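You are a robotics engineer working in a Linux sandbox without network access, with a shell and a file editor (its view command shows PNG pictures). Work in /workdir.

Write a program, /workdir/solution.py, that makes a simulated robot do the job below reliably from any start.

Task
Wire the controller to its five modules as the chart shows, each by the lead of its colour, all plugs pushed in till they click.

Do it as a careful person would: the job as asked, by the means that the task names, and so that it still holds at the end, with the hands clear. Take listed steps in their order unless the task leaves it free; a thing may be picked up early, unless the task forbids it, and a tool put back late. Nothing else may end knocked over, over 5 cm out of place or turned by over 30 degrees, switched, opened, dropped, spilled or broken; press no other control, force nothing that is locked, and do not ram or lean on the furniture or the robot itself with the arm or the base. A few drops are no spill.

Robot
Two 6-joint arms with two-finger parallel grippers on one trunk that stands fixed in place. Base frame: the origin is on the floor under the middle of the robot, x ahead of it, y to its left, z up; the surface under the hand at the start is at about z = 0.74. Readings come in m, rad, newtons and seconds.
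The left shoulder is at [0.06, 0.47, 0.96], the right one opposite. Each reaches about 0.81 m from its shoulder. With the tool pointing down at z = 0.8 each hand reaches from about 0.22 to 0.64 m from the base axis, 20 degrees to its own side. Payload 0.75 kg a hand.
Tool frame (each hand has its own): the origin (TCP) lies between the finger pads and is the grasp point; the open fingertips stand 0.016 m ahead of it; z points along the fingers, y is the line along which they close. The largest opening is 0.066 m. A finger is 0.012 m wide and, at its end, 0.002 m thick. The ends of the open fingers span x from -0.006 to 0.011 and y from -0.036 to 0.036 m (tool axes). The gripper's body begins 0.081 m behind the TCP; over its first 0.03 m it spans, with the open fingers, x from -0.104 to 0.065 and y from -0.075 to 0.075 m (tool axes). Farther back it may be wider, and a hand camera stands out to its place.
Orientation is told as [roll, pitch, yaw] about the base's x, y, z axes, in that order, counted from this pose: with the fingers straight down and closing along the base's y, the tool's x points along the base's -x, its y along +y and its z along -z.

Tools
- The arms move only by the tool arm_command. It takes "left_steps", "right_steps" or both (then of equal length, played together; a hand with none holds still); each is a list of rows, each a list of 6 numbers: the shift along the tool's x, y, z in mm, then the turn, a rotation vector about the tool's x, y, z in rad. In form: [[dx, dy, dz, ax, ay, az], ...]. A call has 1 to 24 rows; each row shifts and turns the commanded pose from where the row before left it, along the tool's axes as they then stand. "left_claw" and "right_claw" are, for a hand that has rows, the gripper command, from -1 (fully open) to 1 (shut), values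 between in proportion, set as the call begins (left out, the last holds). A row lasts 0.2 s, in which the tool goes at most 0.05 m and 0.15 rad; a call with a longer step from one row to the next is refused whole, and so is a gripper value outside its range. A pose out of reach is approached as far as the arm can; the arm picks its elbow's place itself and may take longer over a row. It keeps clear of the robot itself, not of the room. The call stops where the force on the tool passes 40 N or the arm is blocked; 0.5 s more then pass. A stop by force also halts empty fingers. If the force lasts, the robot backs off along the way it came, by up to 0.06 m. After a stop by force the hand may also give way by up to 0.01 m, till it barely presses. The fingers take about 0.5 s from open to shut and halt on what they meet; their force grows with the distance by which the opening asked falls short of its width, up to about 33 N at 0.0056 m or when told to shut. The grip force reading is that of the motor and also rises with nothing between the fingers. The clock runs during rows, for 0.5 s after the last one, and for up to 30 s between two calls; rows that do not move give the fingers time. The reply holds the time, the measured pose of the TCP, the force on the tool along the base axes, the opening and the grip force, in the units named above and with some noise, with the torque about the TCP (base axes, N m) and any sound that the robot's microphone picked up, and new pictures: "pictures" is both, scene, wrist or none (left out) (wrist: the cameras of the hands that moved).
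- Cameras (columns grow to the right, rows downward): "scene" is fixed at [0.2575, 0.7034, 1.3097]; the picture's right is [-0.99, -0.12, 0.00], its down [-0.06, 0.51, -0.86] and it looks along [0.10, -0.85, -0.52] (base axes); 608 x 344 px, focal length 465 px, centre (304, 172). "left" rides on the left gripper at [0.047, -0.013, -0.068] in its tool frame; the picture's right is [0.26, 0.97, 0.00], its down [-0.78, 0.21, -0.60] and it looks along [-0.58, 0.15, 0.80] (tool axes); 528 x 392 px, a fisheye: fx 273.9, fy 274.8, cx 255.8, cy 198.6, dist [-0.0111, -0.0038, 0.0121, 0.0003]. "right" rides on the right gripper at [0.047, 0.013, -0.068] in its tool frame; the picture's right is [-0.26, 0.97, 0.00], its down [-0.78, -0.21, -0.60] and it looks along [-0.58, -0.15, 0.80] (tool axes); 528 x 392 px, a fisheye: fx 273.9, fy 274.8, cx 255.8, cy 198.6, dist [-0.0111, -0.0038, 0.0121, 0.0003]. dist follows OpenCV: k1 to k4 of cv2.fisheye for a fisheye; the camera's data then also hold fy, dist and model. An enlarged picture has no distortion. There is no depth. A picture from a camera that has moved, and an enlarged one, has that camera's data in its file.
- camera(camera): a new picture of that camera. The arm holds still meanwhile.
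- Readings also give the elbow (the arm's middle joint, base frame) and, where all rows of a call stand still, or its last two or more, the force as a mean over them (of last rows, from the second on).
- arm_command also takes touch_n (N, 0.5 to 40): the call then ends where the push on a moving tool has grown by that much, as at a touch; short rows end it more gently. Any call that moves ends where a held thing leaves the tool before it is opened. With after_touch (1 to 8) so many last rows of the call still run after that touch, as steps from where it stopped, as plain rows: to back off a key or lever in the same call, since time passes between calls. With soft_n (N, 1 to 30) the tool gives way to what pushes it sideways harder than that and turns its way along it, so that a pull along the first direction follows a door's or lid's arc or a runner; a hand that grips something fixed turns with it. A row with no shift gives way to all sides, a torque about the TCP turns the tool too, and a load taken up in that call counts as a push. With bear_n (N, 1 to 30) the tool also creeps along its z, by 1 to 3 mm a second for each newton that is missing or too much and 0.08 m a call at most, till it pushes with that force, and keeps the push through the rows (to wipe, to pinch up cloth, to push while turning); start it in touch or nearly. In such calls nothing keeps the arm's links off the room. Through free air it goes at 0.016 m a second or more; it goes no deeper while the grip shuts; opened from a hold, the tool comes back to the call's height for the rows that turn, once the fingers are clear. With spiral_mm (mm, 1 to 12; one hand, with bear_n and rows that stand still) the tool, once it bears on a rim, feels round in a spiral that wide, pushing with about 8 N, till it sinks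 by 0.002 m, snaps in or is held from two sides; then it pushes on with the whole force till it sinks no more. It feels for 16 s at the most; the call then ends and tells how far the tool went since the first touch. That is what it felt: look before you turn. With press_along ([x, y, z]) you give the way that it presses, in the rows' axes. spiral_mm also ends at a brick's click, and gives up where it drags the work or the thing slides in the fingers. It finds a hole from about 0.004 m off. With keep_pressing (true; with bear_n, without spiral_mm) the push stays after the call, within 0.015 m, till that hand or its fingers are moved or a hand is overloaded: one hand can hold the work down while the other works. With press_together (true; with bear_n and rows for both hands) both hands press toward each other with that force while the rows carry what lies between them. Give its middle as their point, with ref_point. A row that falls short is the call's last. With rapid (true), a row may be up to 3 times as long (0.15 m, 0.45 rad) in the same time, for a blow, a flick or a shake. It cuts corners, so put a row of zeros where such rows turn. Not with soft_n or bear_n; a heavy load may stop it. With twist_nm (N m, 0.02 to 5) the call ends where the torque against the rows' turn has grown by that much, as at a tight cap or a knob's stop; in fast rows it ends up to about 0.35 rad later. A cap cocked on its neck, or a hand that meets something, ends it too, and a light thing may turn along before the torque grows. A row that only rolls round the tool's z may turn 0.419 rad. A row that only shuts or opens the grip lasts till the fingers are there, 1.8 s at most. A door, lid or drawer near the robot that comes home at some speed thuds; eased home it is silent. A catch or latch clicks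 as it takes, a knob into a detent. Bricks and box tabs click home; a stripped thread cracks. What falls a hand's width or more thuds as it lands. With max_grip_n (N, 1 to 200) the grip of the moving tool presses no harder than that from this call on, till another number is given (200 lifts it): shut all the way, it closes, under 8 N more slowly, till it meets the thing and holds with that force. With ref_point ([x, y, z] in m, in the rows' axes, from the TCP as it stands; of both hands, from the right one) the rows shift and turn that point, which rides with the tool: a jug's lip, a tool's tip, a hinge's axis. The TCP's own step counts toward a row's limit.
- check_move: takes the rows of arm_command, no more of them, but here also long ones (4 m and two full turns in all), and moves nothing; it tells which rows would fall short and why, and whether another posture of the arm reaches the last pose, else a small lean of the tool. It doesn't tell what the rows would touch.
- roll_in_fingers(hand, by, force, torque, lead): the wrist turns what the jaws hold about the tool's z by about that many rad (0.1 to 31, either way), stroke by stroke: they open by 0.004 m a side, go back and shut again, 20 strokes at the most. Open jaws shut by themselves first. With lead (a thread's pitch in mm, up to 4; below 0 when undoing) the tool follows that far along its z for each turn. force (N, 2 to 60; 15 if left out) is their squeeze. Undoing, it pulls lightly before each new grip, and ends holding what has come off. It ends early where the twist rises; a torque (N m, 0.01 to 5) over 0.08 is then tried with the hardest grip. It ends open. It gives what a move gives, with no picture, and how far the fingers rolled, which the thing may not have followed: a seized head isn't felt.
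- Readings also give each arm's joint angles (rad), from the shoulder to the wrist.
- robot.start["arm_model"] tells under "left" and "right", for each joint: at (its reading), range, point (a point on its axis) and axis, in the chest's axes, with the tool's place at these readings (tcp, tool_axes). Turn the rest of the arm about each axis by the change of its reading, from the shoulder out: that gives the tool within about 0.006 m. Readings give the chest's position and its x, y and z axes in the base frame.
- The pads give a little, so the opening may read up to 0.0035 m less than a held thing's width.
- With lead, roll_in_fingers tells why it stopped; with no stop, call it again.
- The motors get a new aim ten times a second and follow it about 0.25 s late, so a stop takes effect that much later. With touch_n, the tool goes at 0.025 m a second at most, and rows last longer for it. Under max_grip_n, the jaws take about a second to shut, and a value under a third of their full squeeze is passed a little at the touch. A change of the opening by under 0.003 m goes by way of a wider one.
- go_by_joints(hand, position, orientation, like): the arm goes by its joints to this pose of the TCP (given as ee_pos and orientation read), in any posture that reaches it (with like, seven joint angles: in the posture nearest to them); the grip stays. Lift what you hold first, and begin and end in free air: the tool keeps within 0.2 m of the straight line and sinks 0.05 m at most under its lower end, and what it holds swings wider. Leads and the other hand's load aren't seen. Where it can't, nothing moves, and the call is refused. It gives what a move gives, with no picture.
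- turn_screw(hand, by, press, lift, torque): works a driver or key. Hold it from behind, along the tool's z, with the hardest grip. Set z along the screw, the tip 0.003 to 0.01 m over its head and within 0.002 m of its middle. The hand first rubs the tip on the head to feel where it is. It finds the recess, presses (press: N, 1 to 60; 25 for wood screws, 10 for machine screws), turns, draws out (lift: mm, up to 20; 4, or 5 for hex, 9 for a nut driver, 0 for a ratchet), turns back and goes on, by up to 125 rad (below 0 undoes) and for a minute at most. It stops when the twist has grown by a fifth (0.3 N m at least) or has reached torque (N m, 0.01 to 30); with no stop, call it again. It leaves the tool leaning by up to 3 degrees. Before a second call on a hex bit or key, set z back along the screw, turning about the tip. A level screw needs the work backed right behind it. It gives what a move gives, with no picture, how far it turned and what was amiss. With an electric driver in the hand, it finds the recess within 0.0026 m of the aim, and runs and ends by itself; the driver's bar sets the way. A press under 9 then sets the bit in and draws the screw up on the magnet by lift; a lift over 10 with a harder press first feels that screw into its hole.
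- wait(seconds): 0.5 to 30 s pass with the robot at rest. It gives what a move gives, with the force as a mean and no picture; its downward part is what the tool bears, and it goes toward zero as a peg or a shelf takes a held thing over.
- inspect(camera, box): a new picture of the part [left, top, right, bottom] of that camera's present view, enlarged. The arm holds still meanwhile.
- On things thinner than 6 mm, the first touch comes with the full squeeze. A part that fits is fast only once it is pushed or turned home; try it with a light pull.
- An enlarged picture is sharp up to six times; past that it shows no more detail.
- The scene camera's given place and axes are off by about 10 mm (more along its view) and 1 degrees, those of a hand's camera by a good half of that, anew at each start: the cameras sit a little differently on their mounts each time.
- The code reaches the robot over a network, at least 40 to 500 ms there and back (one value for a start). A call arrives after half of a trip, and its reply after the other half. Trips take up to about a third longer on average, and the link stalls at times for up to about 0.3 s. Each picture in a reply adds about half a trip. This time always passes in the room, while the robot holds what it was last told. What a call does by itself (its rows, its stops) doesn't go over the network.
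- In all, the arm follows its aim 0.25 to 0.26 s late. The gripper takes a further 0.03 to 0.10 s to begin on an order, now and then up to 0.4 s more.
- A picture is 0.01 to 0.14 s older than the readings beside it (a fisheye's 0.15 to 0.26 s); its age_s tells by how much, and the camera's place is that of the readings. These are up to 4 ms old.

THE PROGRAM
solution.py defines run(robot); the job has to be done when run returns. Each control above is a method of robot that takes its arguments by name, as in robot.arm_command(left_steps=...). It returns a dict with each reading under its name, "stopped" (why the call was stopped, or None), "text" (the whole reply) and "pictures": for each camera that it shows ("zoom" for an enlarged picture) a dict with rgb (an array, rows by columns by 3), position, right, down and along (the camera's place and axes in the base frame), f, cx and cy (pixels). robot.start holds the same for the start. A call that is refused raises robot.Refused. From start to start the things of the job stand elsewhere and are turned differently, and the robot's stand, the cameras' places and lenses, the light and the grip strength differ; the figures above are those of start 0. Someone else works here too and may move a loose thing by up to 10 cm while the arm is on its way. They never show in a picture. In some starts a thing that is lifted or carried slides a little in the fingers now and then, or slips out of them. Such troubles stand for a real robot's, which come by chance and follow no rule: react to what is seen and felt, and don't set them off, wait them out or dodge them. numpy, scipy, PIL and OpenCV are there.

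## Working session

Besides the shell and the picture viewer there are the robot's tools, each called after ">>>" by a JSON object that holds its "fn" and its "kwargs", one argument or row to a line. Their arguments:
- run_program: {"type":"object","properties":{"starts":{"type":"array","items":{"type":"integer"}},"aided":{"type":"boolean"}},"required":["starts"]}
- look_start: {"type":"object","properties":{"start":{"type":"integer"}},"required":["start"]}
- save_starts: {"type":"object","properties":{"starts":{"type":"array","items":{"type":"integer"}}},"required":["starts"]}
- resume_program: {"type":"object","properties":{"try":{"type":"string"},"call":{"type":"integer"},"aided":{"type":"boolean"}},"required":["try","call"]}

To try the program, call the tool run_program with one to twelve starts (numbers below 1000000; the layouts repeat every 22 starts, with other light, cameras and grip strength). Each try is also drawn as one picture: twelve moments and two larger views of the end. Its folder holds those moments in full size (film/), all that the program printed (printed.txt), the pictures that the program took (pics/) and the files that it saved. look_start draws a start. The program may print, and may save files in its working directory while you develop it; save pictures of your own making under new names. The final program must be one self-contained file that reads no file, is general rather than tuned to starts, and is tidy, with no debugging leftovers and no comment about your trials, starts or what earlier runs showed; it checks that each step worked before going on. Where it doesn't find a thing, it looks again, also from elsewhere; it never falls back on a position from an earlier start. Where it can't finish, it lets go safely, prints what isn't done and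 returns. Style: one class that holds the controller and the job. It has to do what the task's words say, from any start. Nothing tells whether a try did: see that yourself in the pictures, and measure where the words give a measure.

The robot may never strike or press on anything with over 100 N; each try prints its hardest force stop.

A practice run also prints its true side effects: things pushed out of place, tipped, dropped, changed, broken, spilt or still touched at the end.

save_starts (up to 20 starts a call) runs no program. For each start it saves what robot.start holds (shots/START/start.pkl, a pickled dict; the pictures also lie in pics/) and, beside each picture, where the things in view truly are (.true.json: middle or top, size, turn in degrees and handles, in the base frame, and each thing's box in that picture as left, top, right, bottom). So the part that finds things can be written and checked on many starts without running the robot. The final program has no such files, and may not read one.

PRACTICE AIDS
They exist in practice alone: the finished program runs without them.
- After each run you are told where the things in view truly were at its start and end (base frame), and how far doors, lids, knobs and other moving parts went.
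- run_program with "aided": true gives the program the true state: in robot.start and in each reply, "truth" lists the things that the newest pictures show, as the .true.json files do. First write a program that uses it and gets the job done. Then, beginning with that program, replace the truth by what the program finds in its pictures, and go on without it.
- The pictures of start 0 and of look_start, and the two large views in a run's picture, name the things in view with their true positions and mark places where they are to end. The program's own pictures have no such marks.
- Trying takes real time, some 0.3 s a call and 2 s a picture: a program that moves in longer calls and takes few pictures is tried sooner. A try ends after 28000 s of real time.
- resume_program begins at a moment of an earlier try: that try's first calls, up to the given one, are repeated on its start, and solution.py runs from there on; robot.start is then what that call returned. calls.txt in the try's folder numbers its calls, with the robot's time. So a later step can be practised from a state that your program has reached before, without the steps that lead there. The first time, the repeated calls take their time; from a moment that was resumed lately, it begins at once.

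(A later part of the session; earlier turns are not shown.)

```bash
cd /workdir && sed -n 1,330p src/c_job.py
```

```text
# ---------------------------------------------------------------- the job

class Wiring:
    """Drives the arms and works through the chart. A step that fails raises RuntimeError."""

    def __init__(self, robot):
        self.robot, start = robot, robot.start
        self.arms = [make_arm(name, start["arm_model"][name], np.array(start["chest position"]))
                     for name in ("left", "right")]
        self.troubles = RuntimeError, robot.Refused
        self.seated, self.loose, self.top_view = set(), [], {}
        self.heard, self.setbacks = Counter(), Counter()
        self.landings = {colour: [] for colour in CHART}
        self.colour, self.in_doubt = None, False
        self.read(start)
        for arm in self.arms:
            arm.aim = arm.q

    # ---- moving

    def read(self, reply):
        for arm in self.arms:
            if f"{arm.name}_ee_pos" in reply:
                rotation = Rotation.from_euler("xyz", reply[f"{arm.name}_orientation"]).as_matrix() @ FINGERS_DOWN
                joints = np.array(reply[f"{arm.name}_joint angles"])[JOINTS]
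                arm.q = inverse(arm, pose(rotation, reply[f"{arm.name}_ee_pos"]), joints)[0]
                arm.opening = reply[f"{arm.name}_opening"]
        sounds = {sound: str(reply.get("heard")).count(sound) for sound in ("snap", "pop")}
        self.heard.update(sounds)
        self.in_doubt |= sounds["pop"] > 0
        return reply

    def command(self, arm, rows, opening=None):
        claw = {} if opening is None else {f"{arm.name}_claw": 1 - 2 * opening / FULL_OPENING}
        for first in range(0, len(rows), 24):
            reply = self.read(self.robot.arm_command(**{f"{arm.name}_steps": rows[first:first + 24]}, **claw))
            if reply["stopped"]:
                arm.aim = arm.q
                raise RuntimeError(reply["stopped"])

    def glide(self, arm, goal, pace, least=0.0, opening=None, load=0.0):
        """One straight move of the tool; each joint that has to turn first takes up its friction."""
        target, miss = inverse(arm, goal, arm.q, arm.errors)
        if miss > 3 * MM or np.any(np.clip(target, *arm.limits.T) != target):
            target = posture(arm, goal, bend=0.2)
        if target is None:
            raise RuntimeError("a pose is out of reach")
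        levers = norm(forward(arm, arm.q)[1][:3], axis=0) + 0.03
        sense = np.sign(target - arm.q) * (abs(target - arm.q) * levers > least)
        sag, band = friction(arm, arm.q)
        start = arm.aim if np.any(load) else arm.q + sag + sense * band
        sag, band = friction(arm, target)
        end = np.where(sense, target, arm.q) + sag + sense * band + load
        rows = rows_between(arm, arm.aim, start) + rows_between(arm, start, end, pace) + [STILL]
        arm.aim = end
        self.command(arm, rows, opening)
        return sense

    def move(self, arm, goal, tolerance=0.0, opening=None):
        """Takes the tool to a pose in the bench frame; with a tolerance, slowly and till it is there."""
        pace = SLOW if tolerance else STEADY if arm.opening < 0.02 else FAST
        for _ in range(4 if tolerance else 1):
            sense = self.glide(arm, goal, pace, 0.3 * tolerance, opening)
            if goal[2, 3] > 0.025:
                refine_friction(arm, sense)
            left = gap(self.tool(arm), goal)
            if norm(left[:3]) < tolerance and norm(left[3:]) < 0.02:
                return

    def relax(self, arm):
        """Takes all push off the hand."""
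        aim, arm.aim = arm.aim, arm.q + friction(arm, arm.q)[0]
        self.command(arm, rows_between(arm, aim, arm.aim, STEADY))

    def tool(self, arm):
        return forward(arm, arm.q, arm.errors)[0]

    def rise(self, arm):
        tool = self.tool(arm)
        if tool[2, 3] < CARRY_HEIGHT - 0.02:
            self.move(arm, shifted(tool, (CARRY_HEIGHT - tool[2, 3]) * Z))

    def rest(self, arm):
        """Parks the arm high at its own side, which also makes its commanded pose exactly known."""
        if not arm.resting:
            self.rise(arm)
            place = [0.3, 0.38 * arm.side, 1.05]
            aim = inverse(arm, pose(FINGERS_DOWN, place), EASY_POSTURE)[0]
            try:
                self.read(self.robot.go_by_joints(hand=arm.name, position=place, orientation=[0, 0, 0],
                                                  like=np.insert(aim, 2, 0).tolist()))
                arm.aim = aim
            except self.robot.Refused:
                self.move(arm, pose(FINGERS_DOWN, arm.errors[9:] + place))
            arm.resting = True

    def travel(self, arm, goal, opening=None):
        """Up, across and down to the goal, with the other arm out of the way."""
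        for other in self.arms:
            if other is not arm:
                self.rest(other)
        arm.resting = False
        self.rise(arm)
        if goal[2, 3] < CARRY_HEIGHT - 0.02:
            self.move(arm, shifted(goal, (CARRY_HEIGHT - goal[2, 3]) * Z), opening=opening)
        self.move(arm, goal, opening=opening)

    def set_fingers(self, arm, opening):
        self.command(arm, [STILL] * 4, opening)

    # ---- looking

    def look(self, arm, box=None):
        reply = self.robot.inspect(camera=arm.name, box=box) if box else self.robot.camera(camera=arm.name)
        picture = self.read(reply)["pictures"]["zoom" if box else arm.name]
        view = Record(rgb=picture["rgb"].astype(np.float32), f=picture["f"], fy=picture.get("fy", picture["f"]),
                      cx=picture["cx"], cy=picture["cy"], dist=picture.get("dist"), opening=arm.opening,
                      balance=arm.balance, camera=self.tool(arm) @ arm.mount)
        view.rays = pixel_rays(view)
        view.hidden = finger_mask(view, arm.mount)
        return view

    def learn(self, arm, fit):
        """Improves the arm's model with a sighting of the modules, if that is a clear one."""
        known = len(arm.sightings) > 3
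        if fit.hits < 60 or fit.share < 0.7 or known and norm(gap(self.tool(arm) @ arm.mount, fit.camera)[:3]) > 10 * MM:
            return False
        arm.sightings = arm.sightings[-19:] + [(arm.q, fit.camera, fit.covariance)]
        arm.errors = estimate_errors(arm)
        return True

    def calibrate(self, arm):
        """Finds the camera's place on the hand, then the hand's place before the modules."""
        fits = []
        for x, y in ((0.3, 0.12), (0.34, 0.04), (0.3, 0.2)):
            self.travel(arm, pose(FINGERS_DOWN, arm.errors[9:] + [x, y * arm.side, 0.92]), opening=FULL_OPENING)
            views = [self.look(arm, [110, 10, 430, 330])]
            self.set_fingers(arm, FULL_OPENING / 2)
            views.append(self.look(arm, [150, 50, 390, 290]))
            for view in views:
                view.hidden[:] = 0
            fits.append(fit_mount(views, arm.mount))
            if fits[-1].share > 0.75:
                break
        arm.mount = max(fits, key=lambda fit: fit.hits).mount
        for x, y, z in ((0.33, 0.08, 0.88), (0.36, 0, 0.86), (0.3, 0.15, 0.9), (0.36, 0.12, 0.92)):
            place = arm.errors[9:] + [x, y + 0.03 * (arm.side - 1), z]
            self.travel(arm, pose(tilted(35), place), opening=FULL_OPENING)
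            fit = search_faces(self.look(arm), 0.16)
            if fit.hits > 110 and fit.share > 0.8 and self.learn(arm, fit):
                return
        raise RuntimeError("the modules were not found")

    def sight(self, arm):
        """A picture whose camera pose is corrected by the modules in it, where they show clearly."""
        view = self.look(arm)
        fit = max((fit_faces(view, view.camera, (8 * MM, 0.03), reaches) for reaches in ((12, 10, 8, 6, 4, 3), (6, 6, 4, 3))),
                  key=lambda fit: fit.hits)
        if fit.share < 0.7:
            fit = search_faces(view, 0.02)
        if self.learn(arm, fit):
            view.camera = fit.camera
        return view

    def nearer_arm(self, y):
        return self.arms[int(y < self.arms[0].errors[10])]

    def survey(self):
        """Looks along the whole bench for the loose plugs and for free room; from other places after a setback."""
        x, aside = ((-0.21, 0), (-0.24, 0.045), (-0.18, -0.045))[self.setbacks[self.colour] % 3]
        found, nearest = [], np.full(CELLS.shape[:2], np.inf)
        self.top_view = dict.fromkeys(["bench", *CHART], 0)
        for y in np.add(STATIONS[::-1] if self.arms[0].resting else STATIONS, aside):
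            arm = self.nearer_arm(y)
            self.travel(arm, pose(tilted(-3), [x, y, 0.2]), opening=FULL_OPENING)
            view = self.sight(arm)
            classify(view)
            arm.balance = view.bench / view.bench.mean()
            found += [plug for colour in CHART if self.open_sockets(colour) for plug in find_plugs(view, colour)]
            maps = {name: read_map(view, name, CELLS + 2 * MM * Z, -1) for name in self.top_view}
            distance = np.where(maps["bench"] < 0, np.inf, norm(CELLS - view.camera[:3, 3], axis=-1))
            self.top_view = {name: np.where(distance < nearest, maps[name], self.top_view[name]) for name in maps}
            nearest = np.minimum(distance, nearest)
        self.loose = []
        for colour in CHART:
            plugs = distinct([plug for plug in found if plug.colour == colour])[:len(self.open_sockets(colour))]
            self.loose += [plug for plug in plugs if plug.score > 0.72] or plugs

    def check_sockets(self):
        """Strikes off the plugs that have come out; gives those that sit in their socket without being home."""
        names, plugs = sorted(SOCKETS, key=SOCKETS.get), {}
        for pair in zip(names[::2], names[1::2]):
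            y = np.mean([SOCKETS[name] for name in pair]) * MM
            arm = self.nearer_arm(y)
            self.travel(arm, pose(tilted(10), [-0.1, y - 0.01 * arm.side, 0.1]), opening=FULL_OPENING)
            camera = self.sight(arm).camera
            view = self.look(arm, HOVER_BOX)
            view.camera = camera
            for colour, name in itertools.product(CHART, pair):
                if name in CHART[colour]:
                    fit = max((fit_plug(view, at_socket(name, out * MM), colour, IN_SOCKET) for out in (-10, -6, -2)),
                              key=lambda fit: fit.hits)
                    there = find_hole(view, name) is None
                    out = apply(fit.frame, PIN_TIP - PIN_LENGTH * X) @ -X if fit.share > 0.5 else 3 * MM
                    plugs[name] = Record(colour=colour, frame=levelled(fit.frame), out=out, there=there, share=fit.share)
        self.seated = {name for name in self.seated if plugs[name].there and plugs[name].out < 4 * MM}
        while len(self.seated) > max(0, self.heard["snap"] - self.heard["pop"]):
            self.seated.remove(max(self.seated, key=lambda name: plugs[name].out))
        return [plug for name, plug in plugs.items() if plug.there and plug.share > 0.5 and name not in self.seated]

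    def open_sockets(self, colour):
        return [name for name in CHART[colour] if name not in self.seated]

    def look_at_grip(self, arm):
        """Measures where the held plug sits in the fingers; gives the picture, with the plug masked out."""
        view, tool = self.look(arm, GRIP_BOX), self.tool(arm)
        guesses = ((0, 0, 0), (4, 0, 0), (-4, 0, 0), (0, -5, 0), (0, 0, 0.25), (0, 0, -0.25))
        fits = [fit_plug(view, nudged(tool @ arm.held, np.array([x * MM, 0, z * MM, 0, pitch, 0])), arm.plug.colour, IN_HAND)
                for x, z, pitch in guesses]
        best = max(fits, key=lambda fit: fit.hits + 2 * (fit is fits[0]))
        if arm.opening < 0.009 or best.hits < 12 or best.share < 0.52:
            raise RuntimeError("the plug does not sit in the fingers as it should")
        arm.held = inv(tool) @ best.frame
        if cable_over(view, best.frame) > 0.055:
            raise RuntimeError("a cable has caught on the plug")
        outline = project(view, plug_outline(inv(view.camera) @ best.frame)[0][:, 0])
        cv2.fillConvexPoly(view.hidden, cv2.convexHull(outline.astype(np.int32)), 1)
        return view

    # ---- handling a plug

    def hover(self, arm, plug, grip):
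        """Brings the open fingers over a plug, following it if it lies elsewhere now; gives its pose."""
        frame = plug.frame
        self.travel(arm, shifted(frame, HOVER * Z) @ inv(grip), opening=GRIP_OPENING)
        for _ in range(3 if frame[2, 3] < SOCKET_HEIGHT / 2 else 0):
            view = self.look(arm, HOVER_BOX)
            classify(view)
            found = [other.frame for other in find_plugs(view, plug.colour)]
            if not found:
                raise RuntimeError("the plug is not where it was seen")
            seen = min(found, key=lambda other: norm(gap(other, frame) * [1, 1, 0, 0, 0, 0.02]))
            off, frame = gap(frame, seen), seen
            if norm(off[:2]) < 0.015 and abs(off[5]) < 0.4:
                break
            self.approach(arm, frame, grip, HOVER)
        return frame

    def approach(self, arm, frame, grip, height, tolerance=0.0):
        if not self.can_hold(arm, frame, grip, bend=0.4):
            raise RuntimeError("the plug is out of reach")
        self.move(arm, shifted(frame, height * Z) @ inv(grip), tolerance)

    def back_out(self, arm, frame, distance):
        """Draws what is gripped backward along the plug's line, out from under whatever lies across its nose."""
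        grip = inv(self.tool(arm)) @ frame
        for part in (1, 0.6, 0.3):
            back = shifted(frame, -part * distance * frame[:3, 0])
            if back[0, 3] > -0.3 and -0.33 < back[1, 3] < 0.27 and self.can_hold(arm, back, grip, bend=0.4):
                self.glide(arm, shifted(back, MM * Z) @ inv(grip), 2 * SLOW)
                return

    def pick(self, arm, plug, grip):
        """Grips a plug by its body and lifts it."""
        frame = self.hover(arm, plug, grip)
        self.approach(arm, frame, grip, 13 * MM, 2 * MM)
        fit = fit_plug(self.look(arm, GRIP_BOX), frame, plug.colour, ON_BENCH)
        if fit.share > 0.5:
            frame = levelled(fit.frame)
        self.approach(arm, frame, grip, 0, 1.5 * MM)
        self.set_fingers(arm, 0)
        if arm.opening > 0.009:
            self.back_out(arm, frame, 0.03)
        if not 0.011 < arm.opening < 0.0155:
            raise RuntimeError("the fingers did not close on the plug alone")
        arm.plug, arm.held = plug, grip
        self.rise(arm)
        self.look_at_grip(arm)

    def pull_out(self, plug):
        """Draws a plug that cannot be picked up into the open, by the cone behind its body."""
        ways = self.grips(plug.frame, (20, 35, 0, 50, -20), CONE)
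        if not ways:
            raise RuntimeError("the plug is out of reach")
        arm, grip = ways[0]
        frame = self.hover(arm, plug, grip)
        self.approach(arm, frame, grip, 0, 2 * MM)
        self.set_fingers(arm, 0)
        self.back_out(arm, frame, 0.05)
        self.let_go(arm)

    def unplug(self, plug):
        """Draws a plug out of its socket and lays it down, to be gripped afresh."""
        ways = self.grips(plug.frame, TILTS[:4], 0) or self.grips(plug.frame, TILTS)
        if not ways:
            raise RuntimeError("the plug is out of reach")
        arm, grip = ways[self.setbacks[plug.colour] % len(ways)]
        self.pick(arm, plug, grip)
        self.put_back(arm)

    def draw_clear(self, arm, plug, landing, goal):
        """Lifts the held plug till its lead hangs free of all others, and lets the far plug down on the landing."""
        x, y, _ = np.mean([plug.frame[:3, 3], *self.partner(plug)], 0) - 0.1 * plug.frame[:3, 0]
        foot = np.array([np.clip(x, -0.18, -0.12), y + arm.side * max(across(arm, y) - 0.03, 0), 0])
        way = [foot + height * Z for height in np.linspace(0.18, HANGING_HEIGHT, 4)]
        over = under_hand(arm, landing)
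        aside = arm.side * max(arm.side * (goal[1, 3] - over[1]), 0.12)
        way += [over + [-back, part * aside, height] for back, part, height in DESCENT]
        for place in way:
            tool = aloft(arm, place)
            if tool is None:
                raise RuntimeError("the lead cannot be lifted clear")
            self.move(arm, tool)

    def lay_down(self, arm, spot):
        """Comes down along the plug's own line, so that the cable trails behind it."""
        above = shifted(spot, 0.07 * Z - 0.035 * spot[:3, 0])
        self.travel(arm, (above if self.can_hold(arm, above, arm.held, 0.3) else shifted(spot, 0.07 * Z)) @ inv(arm.held))
        self.move(arm, shifted(spot, 1.5 * MM * Z) @ inv(arm.held), 3 * MM)
        self.let_go(arm)

    def let_go(self, arm):
        arm.plug = None
        self.set_fingers(arm, GRIP_OPENING)
        self.rise(arm)

    def insert(self, arm, name):
        """Lines the held plug up by sight and pushes it in till it clicks."""
```

```bash
cd /workdir && sed -n 330,610p src/c_job.py
```

```text
        """Lines the held plug up by sight and pushes it in till it clicks."""
        roll = self.roll_for(arm, name, arm.held)
        if roll is None:
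            raise RuntimeError("the socket is out of reach with this grip")
        correction = self.find_socket(arm, name, roll)
        for aside, above in ((0.3, 0), (0.3, 0), (0.3, 1.2), (0.3, -1.2), (-1.2, 0), (1.8, 0)):
            goal = shifted(at_socket(name, STANDOFF, roll), np.array([0, aside * arm.side, above]) * MM)
            correction = self.line_up(arm, name, goal, correction)
            lined_up = correction @ goal @ inv(arm.held)
            if self.push(arm, lined_up):
                self.seated.add(name)
                arm.plug = None
                self.set_fingers(arm, GRIP_OPENING)
                self.glide(arm, shifted(self.tool(arm), turn(roll * X) @ [-4 * MM, 0, 0.03]), 2 * SLOW)
                return
            self.glide(arm, shifted(lined_up, -8 * MM * X), SLOW)
        raise RuntimeError("the plug did not click")

    def find_socket(self, arm, name, roll):
        """Looks for the hole past the held plug; gives the correction from true places to the arm's own reckoning."""
        self.travel(arm, shifted(at_socket(name, 0.02, roll), -3 * MM * arm.side * Y) @ inv(arm.held))
        camera = self.sight(arm).camera
        correction = self.tool(arm) @ arm.mount @ inv(camera)
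        for aside, above in ((-6, -5), (4, -5), (-3, 6), (-3, 0)):
            better = self.measure_socket(arm, name, correction)
            if better is not None:
                return better
            offset = np.array([0, aside * arm.side, above]) * MM
            self.move(arm, correction @ shifted(at_socket(name, 0.015, roll), offset) @ inv(arm.held))
        raise RuntimeError("the socket is not in sight")

    def measure_socket(self, arm, name, correction):
        view = self.look_at_grip(arm)
        if not 0.05 < arm.held[2, 0] < 0.68:
            raise RuntimeError("the plug has swivelled in the fingers")
        reckoned, view.camera = view.camera, inv(correction) @ view.camera
        offset = find_hole(view, name)
        if offset is None:
            return None
        fit = fit_faces(view, shifted(view.camera, -offset), (1.5 * MM, 0.006), (3, 2))
        return reckoned @ inv(fit.camera) if fit.holes[name] >= 5 else None

    def line_up(self, arm, name, goal, correction):
        """Brings the held plug to the goal, looking again after each move; gives the newest correction."""
        for _ in range(4):
            self.move(arm, correction @ goal @ inv(arm.held), 1 * MM)
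            better = self.measure_socket(arm, name, correction)
            correction = correction if better is None else better
            plug = inv(correction) @ self.tool(arm) @ arm.held
            off = apply(plug, PIN_TIP) - apply(goal, PIN_TIP)
            if abs(off[0]) < 2.5 * MM and norm(off[1:]) < 1.2 * MM and norm(gap(plug, goal)[3:]) < 0.05:
                return correction
        if norm(off[1:]) > 3 * MM:
            raise RuntimeError("something holds the plug back")
        return correction

    def push(self, arm, lined_up):
        """Feeds the plug in along its line, pressing harder only while it goes deeper; tells whether it clicked."""
        snaps, tip, steer = self.heard["snap"], apply(arm.held, PIN_TIP), np.zeros(3)
        wrench = np.r_[X, np.cross(lined_up[:3, :3] @ tip, X)]
        yielding = forward(arm, arm.q)[1].T @ wrench / STIFFNESS * [0.6, 1, 1, 1, 1, 1]
        self.glide(arm, shifted(lined_up, (STANDOFF + 4 * MM) * X), SLOW / 2)
        for force, depth in PUSHES:
            way = apply(self.tool(arm), tip) - apply(lined_up, tip)
            if self.heard["snap"] > snaps or way[0] < STANDOFF + depth * MM or norm(way[1:]) > 5 * MM:
                break
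            steer = np.clip(steer - 0.6 * way * [0, 1, 1], -3 * MM, 3 * MM)
            goal = shifted(lined_up, (way[0] + 4 * MM) * X + steer)
            self.glide(arm, goal, SLOW, load=np.clip(force * yielding, -0.12, 0.12))
        self.relax(arm)
        return self.heard["snap"] > snaps

    # ---- planning

    def can_hold(self, arm, frame, grip, bend=0.65):
        """Whether the hand can come down to this plug and lift it."""
        tool = frame @ inv(grip)
        return (all(hand_is_clear(shifted(tool, height * Z), self.seated) for height in (0, 0.015, 0.03))
                and all(posture(arm, shifted(tool, height * Z), bend) is not None
                        for height in (0, CARRY_HEIGHT - tool[2, 3])))

    def roll_for(self, arm, name, grip):
        """The least lean with which the arm reaches a socket on its own side, if possible with the elbow well bent."""
        if across(arm, SOCKETS[name] * MM) > 0.022:
            return None
        choices = itertools.product((1.0, 0.85, 0.65), np.radians([0, -12, -24]) * arm.side)
        return next((roll for bend, roll in choices
                     if self.can_hold(arm, at_socket(name, -PIN_LENGTH, roll), grip, bend)), None)

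    def grips(self, frame, tilts, along=BODY):
        arms = sorted(self.arms, key=lambda arm: arm is not self.nearer_arm(frame[1, 3]))
        ways = [(arm, grip_frame(tilt, along)) for tilt in tilts for arm in arms]
        return [(arm, grip) for arm, grip in ways if self.can_hold(arm, frame, grip)]

    def partner(self, plug):
        """Where the other end of a plug's lead is, as a list of one place or none."""
        return ([socket_place(name) for name in CHART[plug.colour] if name in self.seated]
                + [other.frame[:3, 3] for other in self.loose if other.colour == plug.colour and other is not plug])[:1]

    def spots(self, colour, name, partner, cost):
        """Places to lay a plug, best first: cheap, roomy, near its partner and on the way to its socket."""
        points = SPOTS[:, None] + PLUG_LINE[:, :1] * SPOT_AXES[:, None]
        bare = (self.top_view["bench"] > 0.4) | (cv2.dilate(self.top_view[colour], np.ones((3, 3))) > 0.3)
        room = cv2.distanceTransform(bare.astype(np.uint8), cv2.DIST_L2, 3) * CELL
        cost += 0.1 * ramp(sample(room, (points[:, 1:-1, 1::-1] - CELLS[0, 0, 1::-1]) / CELL).min(1), 0.03, 0.002)
        for other in self.loose:
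            if other.colour != colour:
                distance = norm(points[:, :, None, :2] - apply(other.frame, PLUG_LINE)[:, :2], axis=-1).min((1, 2))
                cost += 0.3 * ramp(distance, 0.05, 0.016)
        for place in partner:
            distance = norm(SPOTS - place, axis=1)
            cost += 2 * np.maximum(distance - 0.3, 0) + 5 * np.maximum(0.07 - distance, 0)
        if name:
            taker = self.nearer_arm(SOCKETS[name] * MM)
            cost += 0.45 * abs(SPOTS[:, 1] - SOCKETS[name] * MM)
            cost += 10 * np.maximum(overreach(taker, SPOTS, SPOT_AXES, grip_frame(20)) + 0.02, 0)
        return (lying(*SPOTS[best, :2], SPOT_YAWS[best]) for best in np.argsort(cost)[:1500])

    def free_spot(self, colour, origin, arm, grip, name, partner):
        """Where to lay a plug that comes from the origin, so that its cable trails behind it."""
        trail = SPOTS - apply(origin, -0.17 * X)
        cost = (0.4 * norm(SPOTS - origin[:3, 3], axis=1) + 0.4 * np.maximum(0.17 - norm(trail, axis=1), 0)
                + 0.12 * (1 - (unit(trail) * SPOT_AXES).sum(1)) + 0.01 * abs(SPOT_YAWS)
                + 10 * np.maximum(overreach(arm, SPOTS, SPOT_AXES, grip), 0))
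        for spot in self.spots(colour, name, partner, cost):
            if self.can_hold(arm, spot, grip) and (not name or any(
                    way.direct for way in self.ways(spot, [name], TILTS[:2]))):
                return spot
        raise RuntimeError("there is no room for the plug")

    def landing(self, colour, arm, partner):
        """Where to let down the far plug of a hanging lead: toward the other arm, on the way to its socket."""
        x, y, _ = SPOTS.T
        cost = (10 * abs(SPOT_YAWS) + 0.6 * abs(x + 0.13) + 10 * np.maximum(x + 0.125, 0) + 1.5 * np.maximum(-0.18 - x, 0)
                + 2 * np.maximum(abs(y + 0.03) - 0.24, 0) + 10 * np.maximum(across(arm, y) - 0.035, 0))
        for earlier in self.landings[colour]:
            cost += 0.1 * ramp(norm(SPOTS - earlier[:3, 3], axis=1), 0.05, 0)
        for place in partner:
            cost += 2 * np.maximum(0.07 - arm.side * (place[1] - y), 0)
        for spot in self.spots(colour, CHART[colour][arm.side < 0], partner, cost):
            if aloft(arm, under_hand(arm, spot) + HANGING_HEIGHT * Z) is not None:
                return spot
        raise RuntimeError("there is no room for the lead")

    def ways(self, frame, sockets, tilts=TILTS):
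        """Ways to grip a plug, each with the socket on that arm's side; only the direct ones, if there are any."""
        ways = [Record(arm=arm, grip=grip, socket=sockets[-1 if arm.side > 0 else 0]) for arm, grip in self.grips(frame, tilts)]
        for way in ways:
            way.direct = 0.2 < way.grip[2, 0] < 0.5 and self.roll_for(way.arm, way.socket, way.grip) is not None
        return [way for way in ways if way.direct] or ways

    def next_colour(self):
        """The lead to work on: one that is begun, else the first of the order in which the fewest plugs get covered."""
        left = [colour for colour in CHART if self.open_sockets(colour)]
        covered = [(plug.colour, colour) for plug in self.loose for colour in left
                   if in_loop(colour, apply(plug.frame, PLUG_LINE))]

        def trouble(order):
            return ([(len(self.open_sockets(colour)), self.setbacks[colour] // 2, colour != self.colour) for colour in order],
                    sum(order.index(over) < order.index(under) for under, over in covered))

        return min(itertools.permutations(left), key=trouble)[0]

    def next_plug(self, colour):
        """The plug of this lead that is clearest and easiest to take; after a setback, the other one."""
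        def ease(plug):
            ways = self.ways(plug.frame, self.open_sockets(colour))
            return 3 * plug.score + max((way.direct - abs(way.grip[2, 0] - 0.34) for way in ways), default=-2)

        plugs = sorted((plug for plug in self.loose if plug.colour == colour), key=ease, reverse=True)
        if not plugs:
            self.in_doubt |= self.setbacks[colour] % 4 == 1
            raise RuntimeError(f"no {colour} plug was found")
        return plugs[self.setbacks[colour] % len(plugs)]

    def handle(self, plug):
        """Puts a plug into a socket of its lead or, failing that, where the next attempt is easier."""
        colour, sockets = plug.colour, self.open_sockets(plug.colour)
        ways = self.ways(plug.frame, sockets)
        if not ways or self.setbacks[colour] % 4 == 2:
            self.pull_out(plug)
            self.setbacks[colour] += 1
            return
        way = ways[self.setbacks[colour] // len(sockets) % len(ways)]
        arm, goal = way.arm, at_socket(way.socket, 0)
        if len(sockets) == 1:
            if not way.direct:
                goal = self.free_spot(colour, plug.frame, arm, way.grip, way.socket, self.partner(plug))
            self.pick(arm, plug, way.grip)
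        else:
            landing = self.landing(colour, arm, [goal[:3, 3]] if way.direct else [])
            if not way.direct:
                beside = lying(-0.13, landing[1, 3] + 0.09 * arm.side, 0)
                goal = self.free_spot(colour, beside, arm, way.grip, None, [landing[:3, 3]])
            self.pick(arm, plug, way.grip)
            self.landings[colour].append(landing)
            self.draw_clear(arm, plug, landing, goal)
        if way.direct:
            self.insert(arm, way.socket)
            self.setbacks[colour] = 0
        else:
            self.lay_down(arm, goal)

    def advance(self):
        """One step of the job."""
        if self.in_doubt:
            strays = self.check_sockets()
            self.in_doubt = bool(strays)
            if strays:
                self.colour = strays[0].colour
                self.unplug(strays[0])
            return
        self.survey()
        colour = self.colour = self.next_colour()
        if len(self.open_sockets(colour)) == 1 and self.setbacks[colour] > 3:
            # The loose end cannot be had: the lead is unplugged and lifted out afresh.
            self.seated -= set(CHART[colour])
            self.setbacks[colour], self.in_doubt = 0, True
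        else:
            self.handle(self.next_plug(colour))
            self.in_doubt |= len(self.seated) == len(SOCKETS)

    def put_back(self, arm):
        """Lays the held plug down in a free place."""
        if apply(self.tool(arm) @ arm.held, PIN_TIP)[0] > -8 * MM and self.tool(arm)[2, 3] > 0.025:
            self.move(arm, shifted(self.tool(arm), -0.025 * X))
        level = levelled(self.tool(arm) @ arm.held)
        arm.held = inv(self.tool(arm)) @ level
        origin = shifted(level, min(-0.13 - level[0, 3], 0) * X)
        self.lay_down(arm, self.free_spot(arm.plug.colour, origin, arm, arm.held, None, self.partner(arm.plug)))

    def clear_hands(self):
        """Lays down what a hand still holds, and parks the hands; each step is tried whatever became of the last."""
        for arm in self.arms:
            steps = [self.put_back] if arm.plug and arm.opening > 0.009 else []
            for step in steps + ([] if arm.resting else [self.let_go, self.rest]):
                with contextlib.suppress(*self.troubles):
                    step(arm)

    def attempt(self, step):
        """Runs one step; if it fails, says why and clears the hands."""
        try:
            step()
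        except self.troubles as reason:
            print(f"Setback: {reason}")
            self.setbacks[self.colour] += 1
            self.clear_hands()

    def ready(self):
        return all(arm.sightings for arm in self.arms)

    def prepare(self):
        for arm in self.arms:
            self.rest(arm)
        for arm in self.arms:
            if not arm.sightings:
                self.calibrate(arm)

    def done(self):
        return len(self.seated) == len(SOCKETS) and not self.in_doubt

    def work(self):
        for _ in range(3):
            if not self.ready():
                self.attempt(self.prepare)
        for _ in range(MOST_STEPS):
            if self.ready() and not self.done():
                self.attempt(self.advance)
        self.clear_hands()
        missing = [f"{name} ({colour})" for colour in CHART for name in self.open_sockets(colour)]
        print("All ten plugs have clicked in." if self.done() else f"Not done: {', '.join(missing) or 'the last check'}.")


def run(robot):
    Wiring(robot).work()
```

```bash
cd /workdir && cat src/dev.py build.sh lg2.sh lg.sh mkr.py e6.py
```

```text
# ================================================================ development wrapper
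import pickle, time, traceback, os
np.set_printoptions(precision=1, suppress=True, linewidth=170)
LOG = None
LAST = Record(view=None, n=0, calls=0, t=0)
def say(*x):
    print(f'[{LAST.calls} {LAST.t:.0f}s v{LAST.n}]', *x, file=LOG, flush=True)
def brief(frame):
    return f'({frame[0,3]*1000:.0f},{frame[1,3]*1000:.0f},{frame[2,3]*1000:.0f} yaw {np.degrees(np.arctan2(frame[1,0],frame[0,0])):.0f})'
_fit_plug, _fit_faces = fit_plug, fit_faces
def fit_plug(view, frame, colour, spread):
    f = _fit_plug(view, frame, colour, spread)
    view.notes.append(('plug', f.frame, f.hits, f.on_edge, view.camera.copy(), colour))
    return f
def fit_faces(view, camera, spread, reaches):
    f = _fit_faces(view, camera, spread, reaches)
    view.notes.append(('faces', f.camera, f.hits, f.on_edge, f.share, dict(f.holes)))
    return f
class Dev(Wiring):
    views = []
    def read(self, reply):
        if 'pictures' in reply and reply is not self.robot.start or reply is not self.robot.start: LAST.calls += 1
        LAST.reply = reply
        LAST.t = reply.get('time_s', LAST.t)
        if reply.get('heard'): say('HEARD', reply['heard'])
        if reply.get('stopped'): say('STOP', reply['stopped'][:110], [l for l in reply['text'].split('\n') if 'went' in l])
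        if reply.get('truth'): self.truth = reply['truth']
        return super().read(reply)
    def look(self, arm, box=None):
        v = super().look(arm, box); v.notes = []; LAST.n += 1
        v.tag = f'{LAST.n} {arm.name[0]} {traceback.extract_stack()[-2].name}'; v.q = arm.q; v.mount = arm.mount; v.hand = arm.name; v.errors = arm.errors; v.call = LAST.calls
        v.truth = getattr(self, 'truth', None)
        self.slim(); self.views.append(v)
        return v
    def slim(self):
        for k, v in enumerate(self.views[:-3]):
            if hasattr(v, 'rays'):
                d = dict(v.__dict__); d['rgb'] = v.rgb.astype(np.uint8)
                for key in ('rays', 'maps', 'hidden'): d.pop(key, None)
                self.views[k] = Record(**d)
    def move(self, arm, goal, tolerance=0.0, opening=None):
        c = LAST.calls
        super().move(arm, goal, tolerance, opening)
        left = gap(self.tool(arm), goal)
        if self.lifting: self.robot.camera(camera='scene'); LAST.calls += 1; say('   aloft', brief(goal), round(np.degrees(np.arccos(-goal[2, 2]))), left[:3] * 1000, LAST.reply[arm.name + '_contact_force'])
        if tolerance and norm(left[:3]) > tolerance: say('   move off', left[:3] * 1000, 'tries', LAST.calls - c)
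    glides = []
    def glide(self, arm, goal, pace, least=0.0, opening=None, load=0.0):
        g = dict(hand=arm.name, q0=arm.q, aim0=arm.aim, pace=pace, least=least, load=load, call=LAST.calls, push=bool(self.pushing), held=arm.plug is not None,
                 target=inverse(arm, goal, arm.q, arm.errors)[0])
        s = super().glide(arm, goal, pace, least, opening, load)
        g.update(q1=arm.q, aim1=arm.aim, F=LAST.reply[arm.name + '_contact_force'], lag=arm.lag, left=gap(self.tool(arm), goal)); self.glides.append(g)
        return s
    def learn(self, arm, fit):
        before = gap(self.tool(arm) @ arm.mount, fit.camera)
        ok = super().learn(arm, fit)
        if not ok or norm(before[:3]) > 0.005: say('   learn', arm.name, ok, fit.hits, round(fit.share, 2), before[:3] * 1000, np.degrees(before[3:]))
        return ok
    def survey(self):
        super().survey()
        say('SURVEY', ' '.join(f'{p.colour[0]}{brief(p.frame)}{p.score:.2f}' for p in sorted(self.loose, key=lambda p: p.colour)))
        self.views[-1].loose = self.loose
    def handle(self, plug):
        say('HANDLE', plug.colour, brief(plug.frame), len(self.open_sockets(plug.colour)), 's', self.setbacks[plug.colour])
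        super().handle(plug)
    def unplug(self, plug):
        say('HANDLE unplug', plug.colour, brief(plug.frame)); super().unplug(plug)
    def insert(self, arm, name):
        say('  INSERT', name.replace(' ', ''), None if (r := self.roll_for(arm, name, arm.held)) is None else round(np.degrees(r)))
        super().insert(arm, name)
    def pick(self, arm, plug, grip):
        say('  pick', arm.name, round(np.degrees(np.arcsin(grip[2, 0]))))
        return super().pick(arm, plug, grip)
    def pull_out(self, plug):
        say('  PULL'); super().pull_out(plug)
    def approach(self, arm, frame, grip, height, *a):
        say('   approach', brief(frame), round(height * 1000), max([n[2] for n in self.views[-1].notes] or [0]))
        return super().approach(arm, frame, grip, height, *a)
    def set_fingers(self, arm, opening):
        super().set_fingers(arm, opening)
        if opening == 0: say('   closed', arm.opening)
    def look_at_grip(self, arm):
        try:
            v = super().look_at_grip(arm)
        except RuntimeError:
            say('   in hand failed', [int(n[2]) for n in self.views[-1].notes], arm.opening); raise
        h = v.held = arm.held; v.tag = v.tag.split(' look')[0] + ' ' + traceback.extract_stack()[-2].name
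        if 'pick' in v.tag: say('   held', h[:3, 3] * 1000, 'tilt', round(np.degrees(np.arcsin(h[2, 0])), 1), [int(n[2]) for n in v.notes])
        return v
    def sight(self, arm):
        v = super().sight(arm); v.tag = v.tag[:-5] + traceback.extract_stack()[-2].name
        if 'survey' not in v.tag:
            f = max(v.notes, key=lambda n: n[2]); say('   sight', f[2], round(f[4], 2), gap(forward(arm, v.q, v.errors)[0] @ arm.mount, v.camera)[:3] * 1000)
        return v
    def measure_socket(self, arm, name, correction):
        c = super().measure_socket(arm, name, correction); v = self.views[-1]; f = v.notes[-1]
        tip = apply(self.tool(arm) @ arm.held, PIN_TIP); true = apply(inv(correction if c is None else c), tip)
        say('   line', 'tip', (true - socket_place(name)) * 1000, 'corr', (true - tip) * 1000, 'NOHOLE' if c is None else f'hole {f[5].get(name)} {f[2]}',
            'held', v.held[:3, 3] * 1000, round(np.degrees(np.arcsin(v.held[2, 0]))), max(n[2] for n in v.notes[:6]))
        return c
    def push(self, arm, lined_up):
        self.pushing = arm.held, lined_up
        try: return super().push(arm, lined_up)
        finally: self.pushing = None
    pushing = None
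    def command(self, arm, rows, opening=None):
        super().command(arm, rows, opening)
        if self.pushing:
            held, lined = self.pushing
            say('   push', (apply(self.tool(arm) @ held, PIN_TIP) - apply(lined @ held, PIN_TIP) - 0.004 * X) * 1000, np.degrees(gap(lined, self.tool(arm))[3:]), 'F', LAST.reply[arm.name + '_contact_force'])
    lifting = False
    def draw_clear(self, arm, plug, landing, goal):
        say('  LIFT', brief(landing)); self.lifting = FILM
        try: super().draw_clear(arm, plug, landing, goal)
        finally: self.lifting = False
    def lay_down(self, arm, spot):
        say('  lay', brief(spot)); super().lay_down(arm, spot)
    def check_sockets(self):
        before = set(self.seated); r = super().check_sockets()
        say('CHECK lost', before - self.seated, 'strays', [(p.colour, round(p.out * 1000, 1)) for p in r]); return r
    fails = 0
    def attempt(self, step):
        def logged():
            try: step()
            except self.troubles as reason:
                say('SETBACK', reason); self.fails += 1; raise
        super().attempt(logged)
    def advance(self):
        if self.fails >= MAX_FAILS or time.time() - self.began > MAX_REAL: raise KeyError('dev cap')
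        super().advance()
MAX_FAILS, MAX_REAL, FILM = 14, 4000, False
def run(robot):
    global LOG, print
    _print = print; print = lambda *a, **k: None if a and str(a[0]).startswith('Setback') else _print(*a, **k)
    LOG = open('log.txt', 'w'); t = time.time(); job = Dev(robot); job.began = t
    try:
        job.work()
    except Exception:
        say(traceback.format_exc()); print(traceback.format_exc()[-300:] if 'dev cap' not in traceback.format_exc() else 'dev cap')
    say('END', sorted(job.seated), dict(job.heard), f'{time.time()-t:.0f}s real, {time.process_time():.0f}s cpu')
    print('seated', len(job.seated), dict(job.heard), 'setbacks', job.fails, f'{time.time()-t:.0f}s')
    job.views += [None] * 3; job.slim()
    pickle.dump((job.views[:-3], job.arms), open('views.pkl', 'wb')); pickle.dump(job.glides, open('glides.pkl', 'wb'))
#!/bin/sh
cd /workdir
if [ "$1" = final ]; then cat src/a_head.py src/b_vision.py src/c_job.py > solution.py
else cat src/a_head.py src/b_vision.py src/c_job.py src/dev.py > solution.py; fi
cat src/a_head.py src/b_vision.py src/c_job.py > core.py
python3 -c "import solution"
#!/bin/sh
# only steps with trouble
cut -c1-200 runs/$1/log.txt | grep -E "HANDLE|CHECK|SETBACK|HEARD (pop|thud)|LIFT|INSERT|PULL| lay |  pick|closed|PRESS|in hand failed| push " | sed -E 's/^\[[0-9]+ [0-9]+s (v[0-9]+)\] +/\1 /; s/ +/ /g; s/stopped in row [0-9]+ \((left|right) hand\)//; s/; the commanded.*//; s/,[78] yaw /;/g; s/closed 0.013[0-9]*//' | awk '/ push /{printf "."; next} /HANDLE|CHECK|PRESS/{printf "\n%s", $0; next} {if ($2!="SETBACK" && $2!="HEARD") $1=""; printf " %s", substr($0,1,64)}' | sed -E 's/HANDLE //; s/ +/ /g' | if [ -z "$2" ]; then grep -E "SETBACK|HEARD|CHECK.*(\{|\()'|PULL|unplug|\.{12}"; else cat; fi; echo
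#!/bin/sh
# compact log: lg.sh run
cut -c1-200 runs/$1/log.txt | grep -v -E "sight|line |held |learn|aloft|approach|move off|SURVEY|^ |^Key|^$" | sed -E 's/^\[[0-9]+ [0-9]+s (v[0-9]+)\]/\1/' | awk '/ push /{s=substr($0, index($0,"push")+4); s=substr(s,1,index(s,"]")); gsub(/ +/," ",s); if (P) printf "%s", s; else printf "."; next} /HANDLE|CHECK|END/{printf "\n%s", $0; next} {$1=""; printf "%s", substr($0,1,70)}' P=$2; echo
# python3 mkr.py run expfile : dev build that resumes with the arms of an earlier run
import pickle,subprocess,sys,base64
arms=pickle.load(open(f'runs/{sys.argv[1]}/views.pkl','rb'))[1]
for a in arms: a.plug=None
subprocess.run('sh build.sh',shell=True)
open('solution.py','a').write('''
import base64
class Resumed(Dev):
    def __init__(self, robot):
        arms = pickle.loads(base64.b64decode(%r))
        global make_arm
        make_arm = lambda name, model, chest: next(a for a in arms if a.name == name)
        robot.start.setdefault('arm_model', dict(left=0, right=0)); robot.start.setdefault('chest position', [0, 0, 0.96])
        if 'left_ee_pos' not in robot.start: robot.start.update(robot.wait(seconds=0.5))
        super().__init__(robot)
        for a in arms: a.resting = False
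    def plugs(self, camera='scene'):
        r = self.robot.camera(camera=camera); T = r['truth']['things'] if isinstance(r['truth'], dict) else r['truth']
        return ' '.join(f"{t['name'][0]}{t['centre'][1]*1000:.0f}:{(0.508-t['centre'][0])*1000:.1f}" for t in T if 'plug' in t['name'] and t['centre'][2] > 0.77)
''' % base64.b64encode(pickle.dumps(arms)) + open(sys.argv[2]).read() + '\nDev = Exp\n')
class Exp(Resumed):
    def grip_seated(self, name, colour):
        frame = at_socket(name, -PIN_LENGTH + 2 * MM); arm, grip = self.grips(frame, TILTS)[0]
        self.travel(arm, shifted(frame, HOVER * Z) @ inv(grip), opening=GRIP_OPENING); self.sight(arm)
        self.move(arm, shifted(frame, 13 * MM * Z) @ inv(grip), 2 * MM)
        self.move(arm, frame @ inv(grip), 1.5 * MM)
        say('before', self.plugs(arm.name))
        self.set_fingers(arm, 0); say('gripped', self.plugs(arm.name))
        return arm, grip
    def work(self):
        for arm in self.arms: self.rest(arm)
        say(self.plugs())
        for name, colour, signs in (('SENSOR', 'white', (1, -1)), ('IN 1', 'white', (-1,)), ('BUTTON', 'green', (-1, 1))):
            arm, grip = self.grip_seated(name, colour)
            for sign in signs:
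                base = self.tool(arm); tip = apply(grip, PIN_TIP)
                y = forward(arm, arm.q)[1].T @ np.r_[X, np.cross(base[:3, :3] @ tip, X)] / STIFFNESS * [0.6, 1, 1, 1, 1, 1]
                for force in (1, 2, 4, 6, 8, 10, 13, 16):
                    self.glide(arm, shifted(self.tool(arm), sign * 1 * MM * X), SLOW, load=sign * force * y)
                    say(name, sign * force, gap(base, self.tool(arm))[:3] * 1000, LAST.reply[arm.name + '_contact_force'], self.plugs(arm.name))
                    if gap(base, self.tool(arm))[0] < -(0.0025 if name == 'BUTTON' else 0.012): break
                self.relax(arm); say('relaxed', self.plugs(arm.name))
            self.let_go(arm)
```

```bash
cd /workdir && ls runs/024_start72 runs/025* | head -40; cat runs/025*/log.txt | cut -c1-200 | head -80
```

```text
runs/024_start72:
calls.txt
film
film.png
glides.pkl
log.txt
pics
printed.txt
solution.py
views.pkl

runs/025_start72:
calls.txt
film
film.png
glides.pkl
log.txt
pics
printed.txt
solution.py
views.pkl
[2 962s v0] g130:1.0 g305:0.0 w170:3.0 w240:4.0 b10:0.0 b-57:3.0 y90:1.0 y-120:1.0 r50:0.0 r-182:1.0
[4 965s v1]    learn left False 72 0.52 [-0.7 -2.3  3. ] [1.3 0.8 0.4]
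[4 965s v1]    sight 72 0.52 [0. 0. 0.]
[6 970s v1] before g130:1.0 g305:0.0 w170:3.0 w240:4.0 b10:0.0 b-57:3.0 y90:1.0 y-120:1.0 r50:0.0 r-182:1.0
[7 972s v1]    closed 0.0137
[7 972s v1] gripped g130:1.0 g305:0.0 w170:3.0 w240:4.0 b10:0.0 b-57:3.0 y90:1.0 y-120:1.0 r50:0.0 r-182:1.0
[8 974s v1] SENSOR 1 [ 0.1 -0.  -0. ] [-6.4, 2.8, 2.6] g130:1.0 g305:0.0 w170:3.0 w240:4.0 b10:0.0 b-57:3.0 y90:1.0 y-120:1.0 r50:0.0 r-182:1.0
[9 976s v1] SENSOR 2 [ 0.2 -0.   0.1] [-10.0, 3.8, 3.3] g130:1.0 g305:0.0 w170:3.0 w240:4.0 b10:0.0 b-57:3.0 y90:1.0 y-120:1.0 r50:0.0 r-182:1.0
[10 978s v1] SENSOR 4 [ 0.3  0.1 -0. ] [-10.4, 2.4, 4.7] g130:1.0 g305:0.0 w170:3.0 w240:4.0 b10:0.0 b-57:3.0 y90:1.0 y-120:1.0 r50:0.0 r-182:1.0
[11 980s v1] SENSOR 6 [ 1.8  0.1 -0. ] [-12.9, 2.6, 3.9] g130:1.0 g305:0.0 w170:3.0 w240:2.0 b10:0.0 b-57:3.0 y90:1.0 y-120:1.0 r50:0.0 r-182:1.0
[12 982s v1] SENSOR 8 [3.6 0.2 0.1] [-15.1, 3.3, 3.2] g130:1.0 g305:0.0 w170:3.0 w240:1.0 b10:0.0 b-57:3.0 y90:1.0 y-120:1.0 r50:0.0 r-182:1.0
[13 984s v1] SENSOR 10 [ 3.8  0.2 -0. ] [-18.6, 3.4, 6.1] g130:1.0 g305:0.0 w170:3.0 w240:0.0 b10:0.0 b-57:3.0 y90:1.0 y-120:1.0 r50:0.0 r-182:1.0
[14 986s v1] SENSOR 13 [ 4.   0.3 -0.2] [-23.8, 4.9, 6.0] g130:1.0 g305:0.0 w170:3.0 w240:0.0 b10:0.0 b-57:3.0 y90:1.0 y-120:1.0 r50:0.0 r-182:1.0
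[15 987s v1] SENSOR 16 [ 4.1  0.3 -0.4] [-24.0, 3.7, 7.9] g130:1.0 g305:0.0 w170:3.0 w240:0.0 b10:0.0 b-57:3.0 y90:1.0 y-120:1.0 r50:0.0 r-182:1.0
[16 989s v1] relaxed g130:1.0 g305:0.0 w170:3.0 w240:1.0 b10:0.0 b-57:3.0 y90:1.0 y-120:1.0 r50:0.0 r-182:1.0
[17 991s v1] SENSOR -1 [-0.2  0.   0. ] [10.9, -4.6, -7.0] g130:1.0 g305:0.0 w170:3.0 w240:1.0 b10:0.0 b-57:3.0 y90:1.0 y-120:1.0 r50:0.0 r-182:1.0
[18 992s v1] SENSOR -2 [-0.4  0.   0. ] [13.5, -4.3, -7.3] g130:1.0 g305:0.0 w170:3.0 w240:1.0 b10:0.0 b-57:3.0 y90:1.0 y-120:1.0 r50:0.0 r-182:1.0
[19 994s v1] SENSOR -4 [-1.8 -0.1  0.1] [12.8, -3.6, -7.2] g130:1.0 g305:0.0 w170:3.0 w240:2.0 b10:0.0 b-57:3.0 y90:1.0 y-120:1.0 r50:0.0 r-182:1.0
[20 996s v1] HEARD pop
[20 996s v1] SENSOR -6 [-14.3  -4.   -1. ] [2.5, -0.4, -2.5] g130:1.0 g305:0.0 w170:3.0 w235:16.0 b10:0.0 b-57:3.0 y90:1.0 y-120:1.0 r50:0.0 r-182:1.0
[21 998s v1] relaxed g130:1.0 g305:0.0 w170:3.0 w235:16.0 b10:0.0 b-57:3.0 y90:1.0 y-120:1.0 r50:0.0 r-182:1.0
[25 1003s v2]    learn left False 47 0.23 [ 0.1 -2.5 -4.2] [ 0.9 -9.7  1.3]
[25 1003s v2]    sight 101 0.52 [0. 0. 0.]
[27 1008s v2] before g130:1.0 g305:0.0 w170:3.0 b10:0.0 b-57:3.0 y90:1.0 y-120:1.0 r50:0.0 r-182:1.0
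[28 1010s v2]    closed 0.0137
[28 1010s v2] gripped g130:1.0 g305:0.0 w170:2.0 b10:0.0 b-57:3.0 y90:1.0 y-120:1.0 r50:0.0 r-182:1.0
[29 1012s v2] IN 1 -1 [-0.3  0.1 -0.1] [6.0, -2.0, -3.4] g130:1.0 g305:0.0 w170:3.0 b10:0.0 b-57:3.0 y90:1.0 y-120:1.0 r50:0.0 r-182:1.0
[30 1014s v2] IN 1 -2 [-0.4  0.2  0.1] [7.5, -3.2, -6.4] g130:1.0 g305:0.0 w170:3.0 b10:0.0 b-57:3.0 y90:1.0 y-120:1.0 r50:0.0 r-182:1.0
[31 1016s v2] IN 1 -4 [-0.5  0.2  0. ] [10.7, -3.5, -5.9] g130:1.0 g305:0.0 w170:3.0 b10:0.0 b-57:3.0 y90:1.0 y-120:1.0 r50:0.0 r-182:1.0
[32 1018s v2] IN 1 -6 [-1.1  0.   0.3] [14.0, -4.8, -4.5] g130:1.0 g305:0.0 w170:3.0 b10:0.0 b-57:3.0 y90:1.0 y-120:1.0 r50:0.0 r-182:1.0
[33 1020s v2] HEARD pop
[33 1020s v2] IN 1 -8 [-18.1  -9.8  -1.8] [2.7, -3.2, -2.0] g130:1.0 g305:0.0 w160:21.0 b10:0.0 b-57:3.0 y90:1.0 y-120:1.0 r50:0.0 r-182:1.0
[34 1021s v2] relaxed g130:1.0 g305:0.0 w160:21.0 b10:0.0 b-57:3.0 y90:1.0 y-120:1.0 r50:0.0 r-182:1.0
[38 1027s v3]    learn left False 58 0.77 [ 0.1 -0.2 -1.5] [ 0.3  0.1 -0.2]
[38 1027s v3]    sight 58 0.77 [0. 0. 0.]
[41 1033s v3] before g130:1.0 g305:0.0 b10:0.0 b-57:3.0 y90:1.0 y-120:1.0 r50:0.0 r-182:1.0
[42 1035s v3]    closed 0.0133
[42 1035s v3] gripped g130:1.0 g305:1.0 b10:0.0 b-57:3.0 y90:1.0 y-120:1.0 r50:0.0 r-182:1.0
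[43 1037s v3] BUTTON -1 [-0.1 -0.   0.1] [6.5, -2.5, -4.2] g130:1.0 g305:1.0 b10:0.0 b-57:3.0 y90:1.0 y-120:1.0 r50:0.0 r-182:1.0
[44 1039s v3] BUTTON -2 [-0.2 -0.   0.1] [7.5, -1.8, -4.6] g130:1.0 g305:1.0 b10:0.0 b-57:3.0 y90:1.0 y-120:1.0 r50:0.0 r-182:1.0
[45 1041s v3] BUTTON -4 [-0.3  0.3  0.2] [11.7, -2.5, -4.8] g130:1.0 g305:1.0 b10:0.0 b-57:3.0 y90:1.0 y-120:1.0 r50:0.0 r-182:1.0
[46 1042s v3] BUTTON -6 [-1.7  0.5  0.1] [13.9, -2.5, -5.3] g130:1.0 g305:2.0 b10:0.0 b-57:3.0 y90:1.0 y-120:1.0 r50:0.0 r-182:1.0
[47 1044s v3] HEARD pop
[47 1044s v3] BUTTON -8 [-13.5  -1.6  -1.6] [2.2, -0.8, -1.3] g130:1.0 g303:15.0 b10:0.0 b-57:3.0 y90:1.0 y-120:1.0 r50:0.0 r-182:1.0
[48 1046s v3] relaxed g130:1.0 g304:14.0 b10:0.0 b-57:3.0 y90:1.0 y-120:1.0 r50:0.0 r-182:1.0
[49 1048s v3] BUTTON 1 [ 2.8 -0.   0.8] [-4.4, 1.4, 2.7] g130:1.0 g304:12.0 b10:0.0 b-57:3.0 y90:1.0 y-120:1.0 r50:0.0 r-182:1.0
[50 1049s v3] BUTTON 2 [ 5.3 -0.   0.6] [-6.0, 1.6, 1.6] g130:1.0 g304:9.0 b10:0.0 b-57:3.0 y90:1.0 y-120:1.0 r50:0.0 r-182:1.0
[51 1051s v3] BUTTON 4 [ 5.8 -0.1  0.6] [-12.3, 3.6, 3.7] g130:1.0 g304:9.0 b10:0.0 b-57:3.0 y90:1.0 y-120:1.0 r50:0.0 r-182:1.0
[52 1053s v3] BUTTON 6 [ 6.1 -0.1  0.6] [-14.5, 3.0, 5.3] g130:1.0 g304:9.0 b10:0.0 b-57:3.0 y90:1.0 y-120:1.0 r50:0.0 r-182:1.0
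[53 1055s v3] BUTTON 8 [6.3 0.  0.5] [-16.2, 1.7, 6.4] g130:1.0 g304:9.0 b10:0.0 b-57:3.0 y90:1.0 y-120:1.0 r50:0.0 r-182:1.0
[54 1057s v3] BUTTON 10 [6.4 0.  0.4] [-20.2, 3.2, 6.2] g130:1.0 g304:9.0 b10:0.0 b-57:3.0 y90:1.0 y-120:1.0 r50:0.0 r-182:1.0
[55 1059s v3] HEARD snap
[55 1059s v3] BUTTON 13 [12.9  1.5  0.7] [-15.3, 2.4, -0.7] g130:1.0 g305:2.0 b10:0.0 b-57:3.0 y90:1.0 y-120:1.0 r50:0.0 r-182:1.0
[56 1061s v3] BUTTON 16 [14.6  1.2  0.3] [-31.3, 4.0, 8.5] g130:1.0 g305:1.0 b10:0.0 b-57:3.0 y90:1.0 y-120:1.0 r50:0.0 r-182:1.0
[57 1063s v3] relaxed g130:1.0 g305:1.0 b10:0.0 b-57:3.0 y90:1.0 y-120:1.0 r50:0.0 r-182:1.0
[59 1066s v3] END [] {'snap': 1, 'pop': 3} 128s real, 2s cpu
```

```bash
cd /workdir && for d in runs/024_* runs/023_* runs/022_*; do grep -A1 -E "approach .*\) 0 [0-9]+" $d/log.txt | grep -v "^--" | awk '/approach/{h=$NF} /closed/{print h, ($NF>0.011 && $NF<0.0155) ? "ok" : "BAD"}'; done | sort -n | awk '{k=int($1/4)*4; c[k" "$2]++} END{for (x in c) print x, c[x]}' | sort -n
```

```text
12 ok 2
20 BAD 1
20 ok 1
24 ok 1
28 ok 2
36 ok 2
40 BAD 1
40 ok 5
44 ok 11
48 BAD 2
48 ok 37
52 BAD 1
52 ok 99
```

```bash
cd /workdir && cat > t40.py <<'E'
import glob,re,collections
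c=collections.Counter()
for f in glob.glob('runs/02[0-4]_*/log.txt'):
    h=None
    for l in open(f):
        m=re.search(r'approach .*\) 0 (\d+)',l)
        if m: h=int(m[1])
        if 'PULL' in l: pull=True
        if '  pick' in l: pull=False
        m=re.search(r'closed ([\d.]+)',l)
        if m and h is not None and not pull:
            o=float(m[1]); c[h//6*6, 'ok' if 0.011<o<0.0155 else 'empty' if o<0.009 else 'other']+=1; h=None
for k in sorted(c): print(k,c[k])
E
python3 t40.py
```

```text
(0, 'empty') 1
(6, 'empty') 1
(6, 'ok') 1
(12, 'ok') 3
(18, 'ok') 1
(18, 'other') 1
(24, 'ok') 6
(30, 'ok') 3
(36, 'empty') 1
(36, 'ok') 10
(42, 'empty') 1
(42, 'ok') 27
(48, 'ok') 242
```

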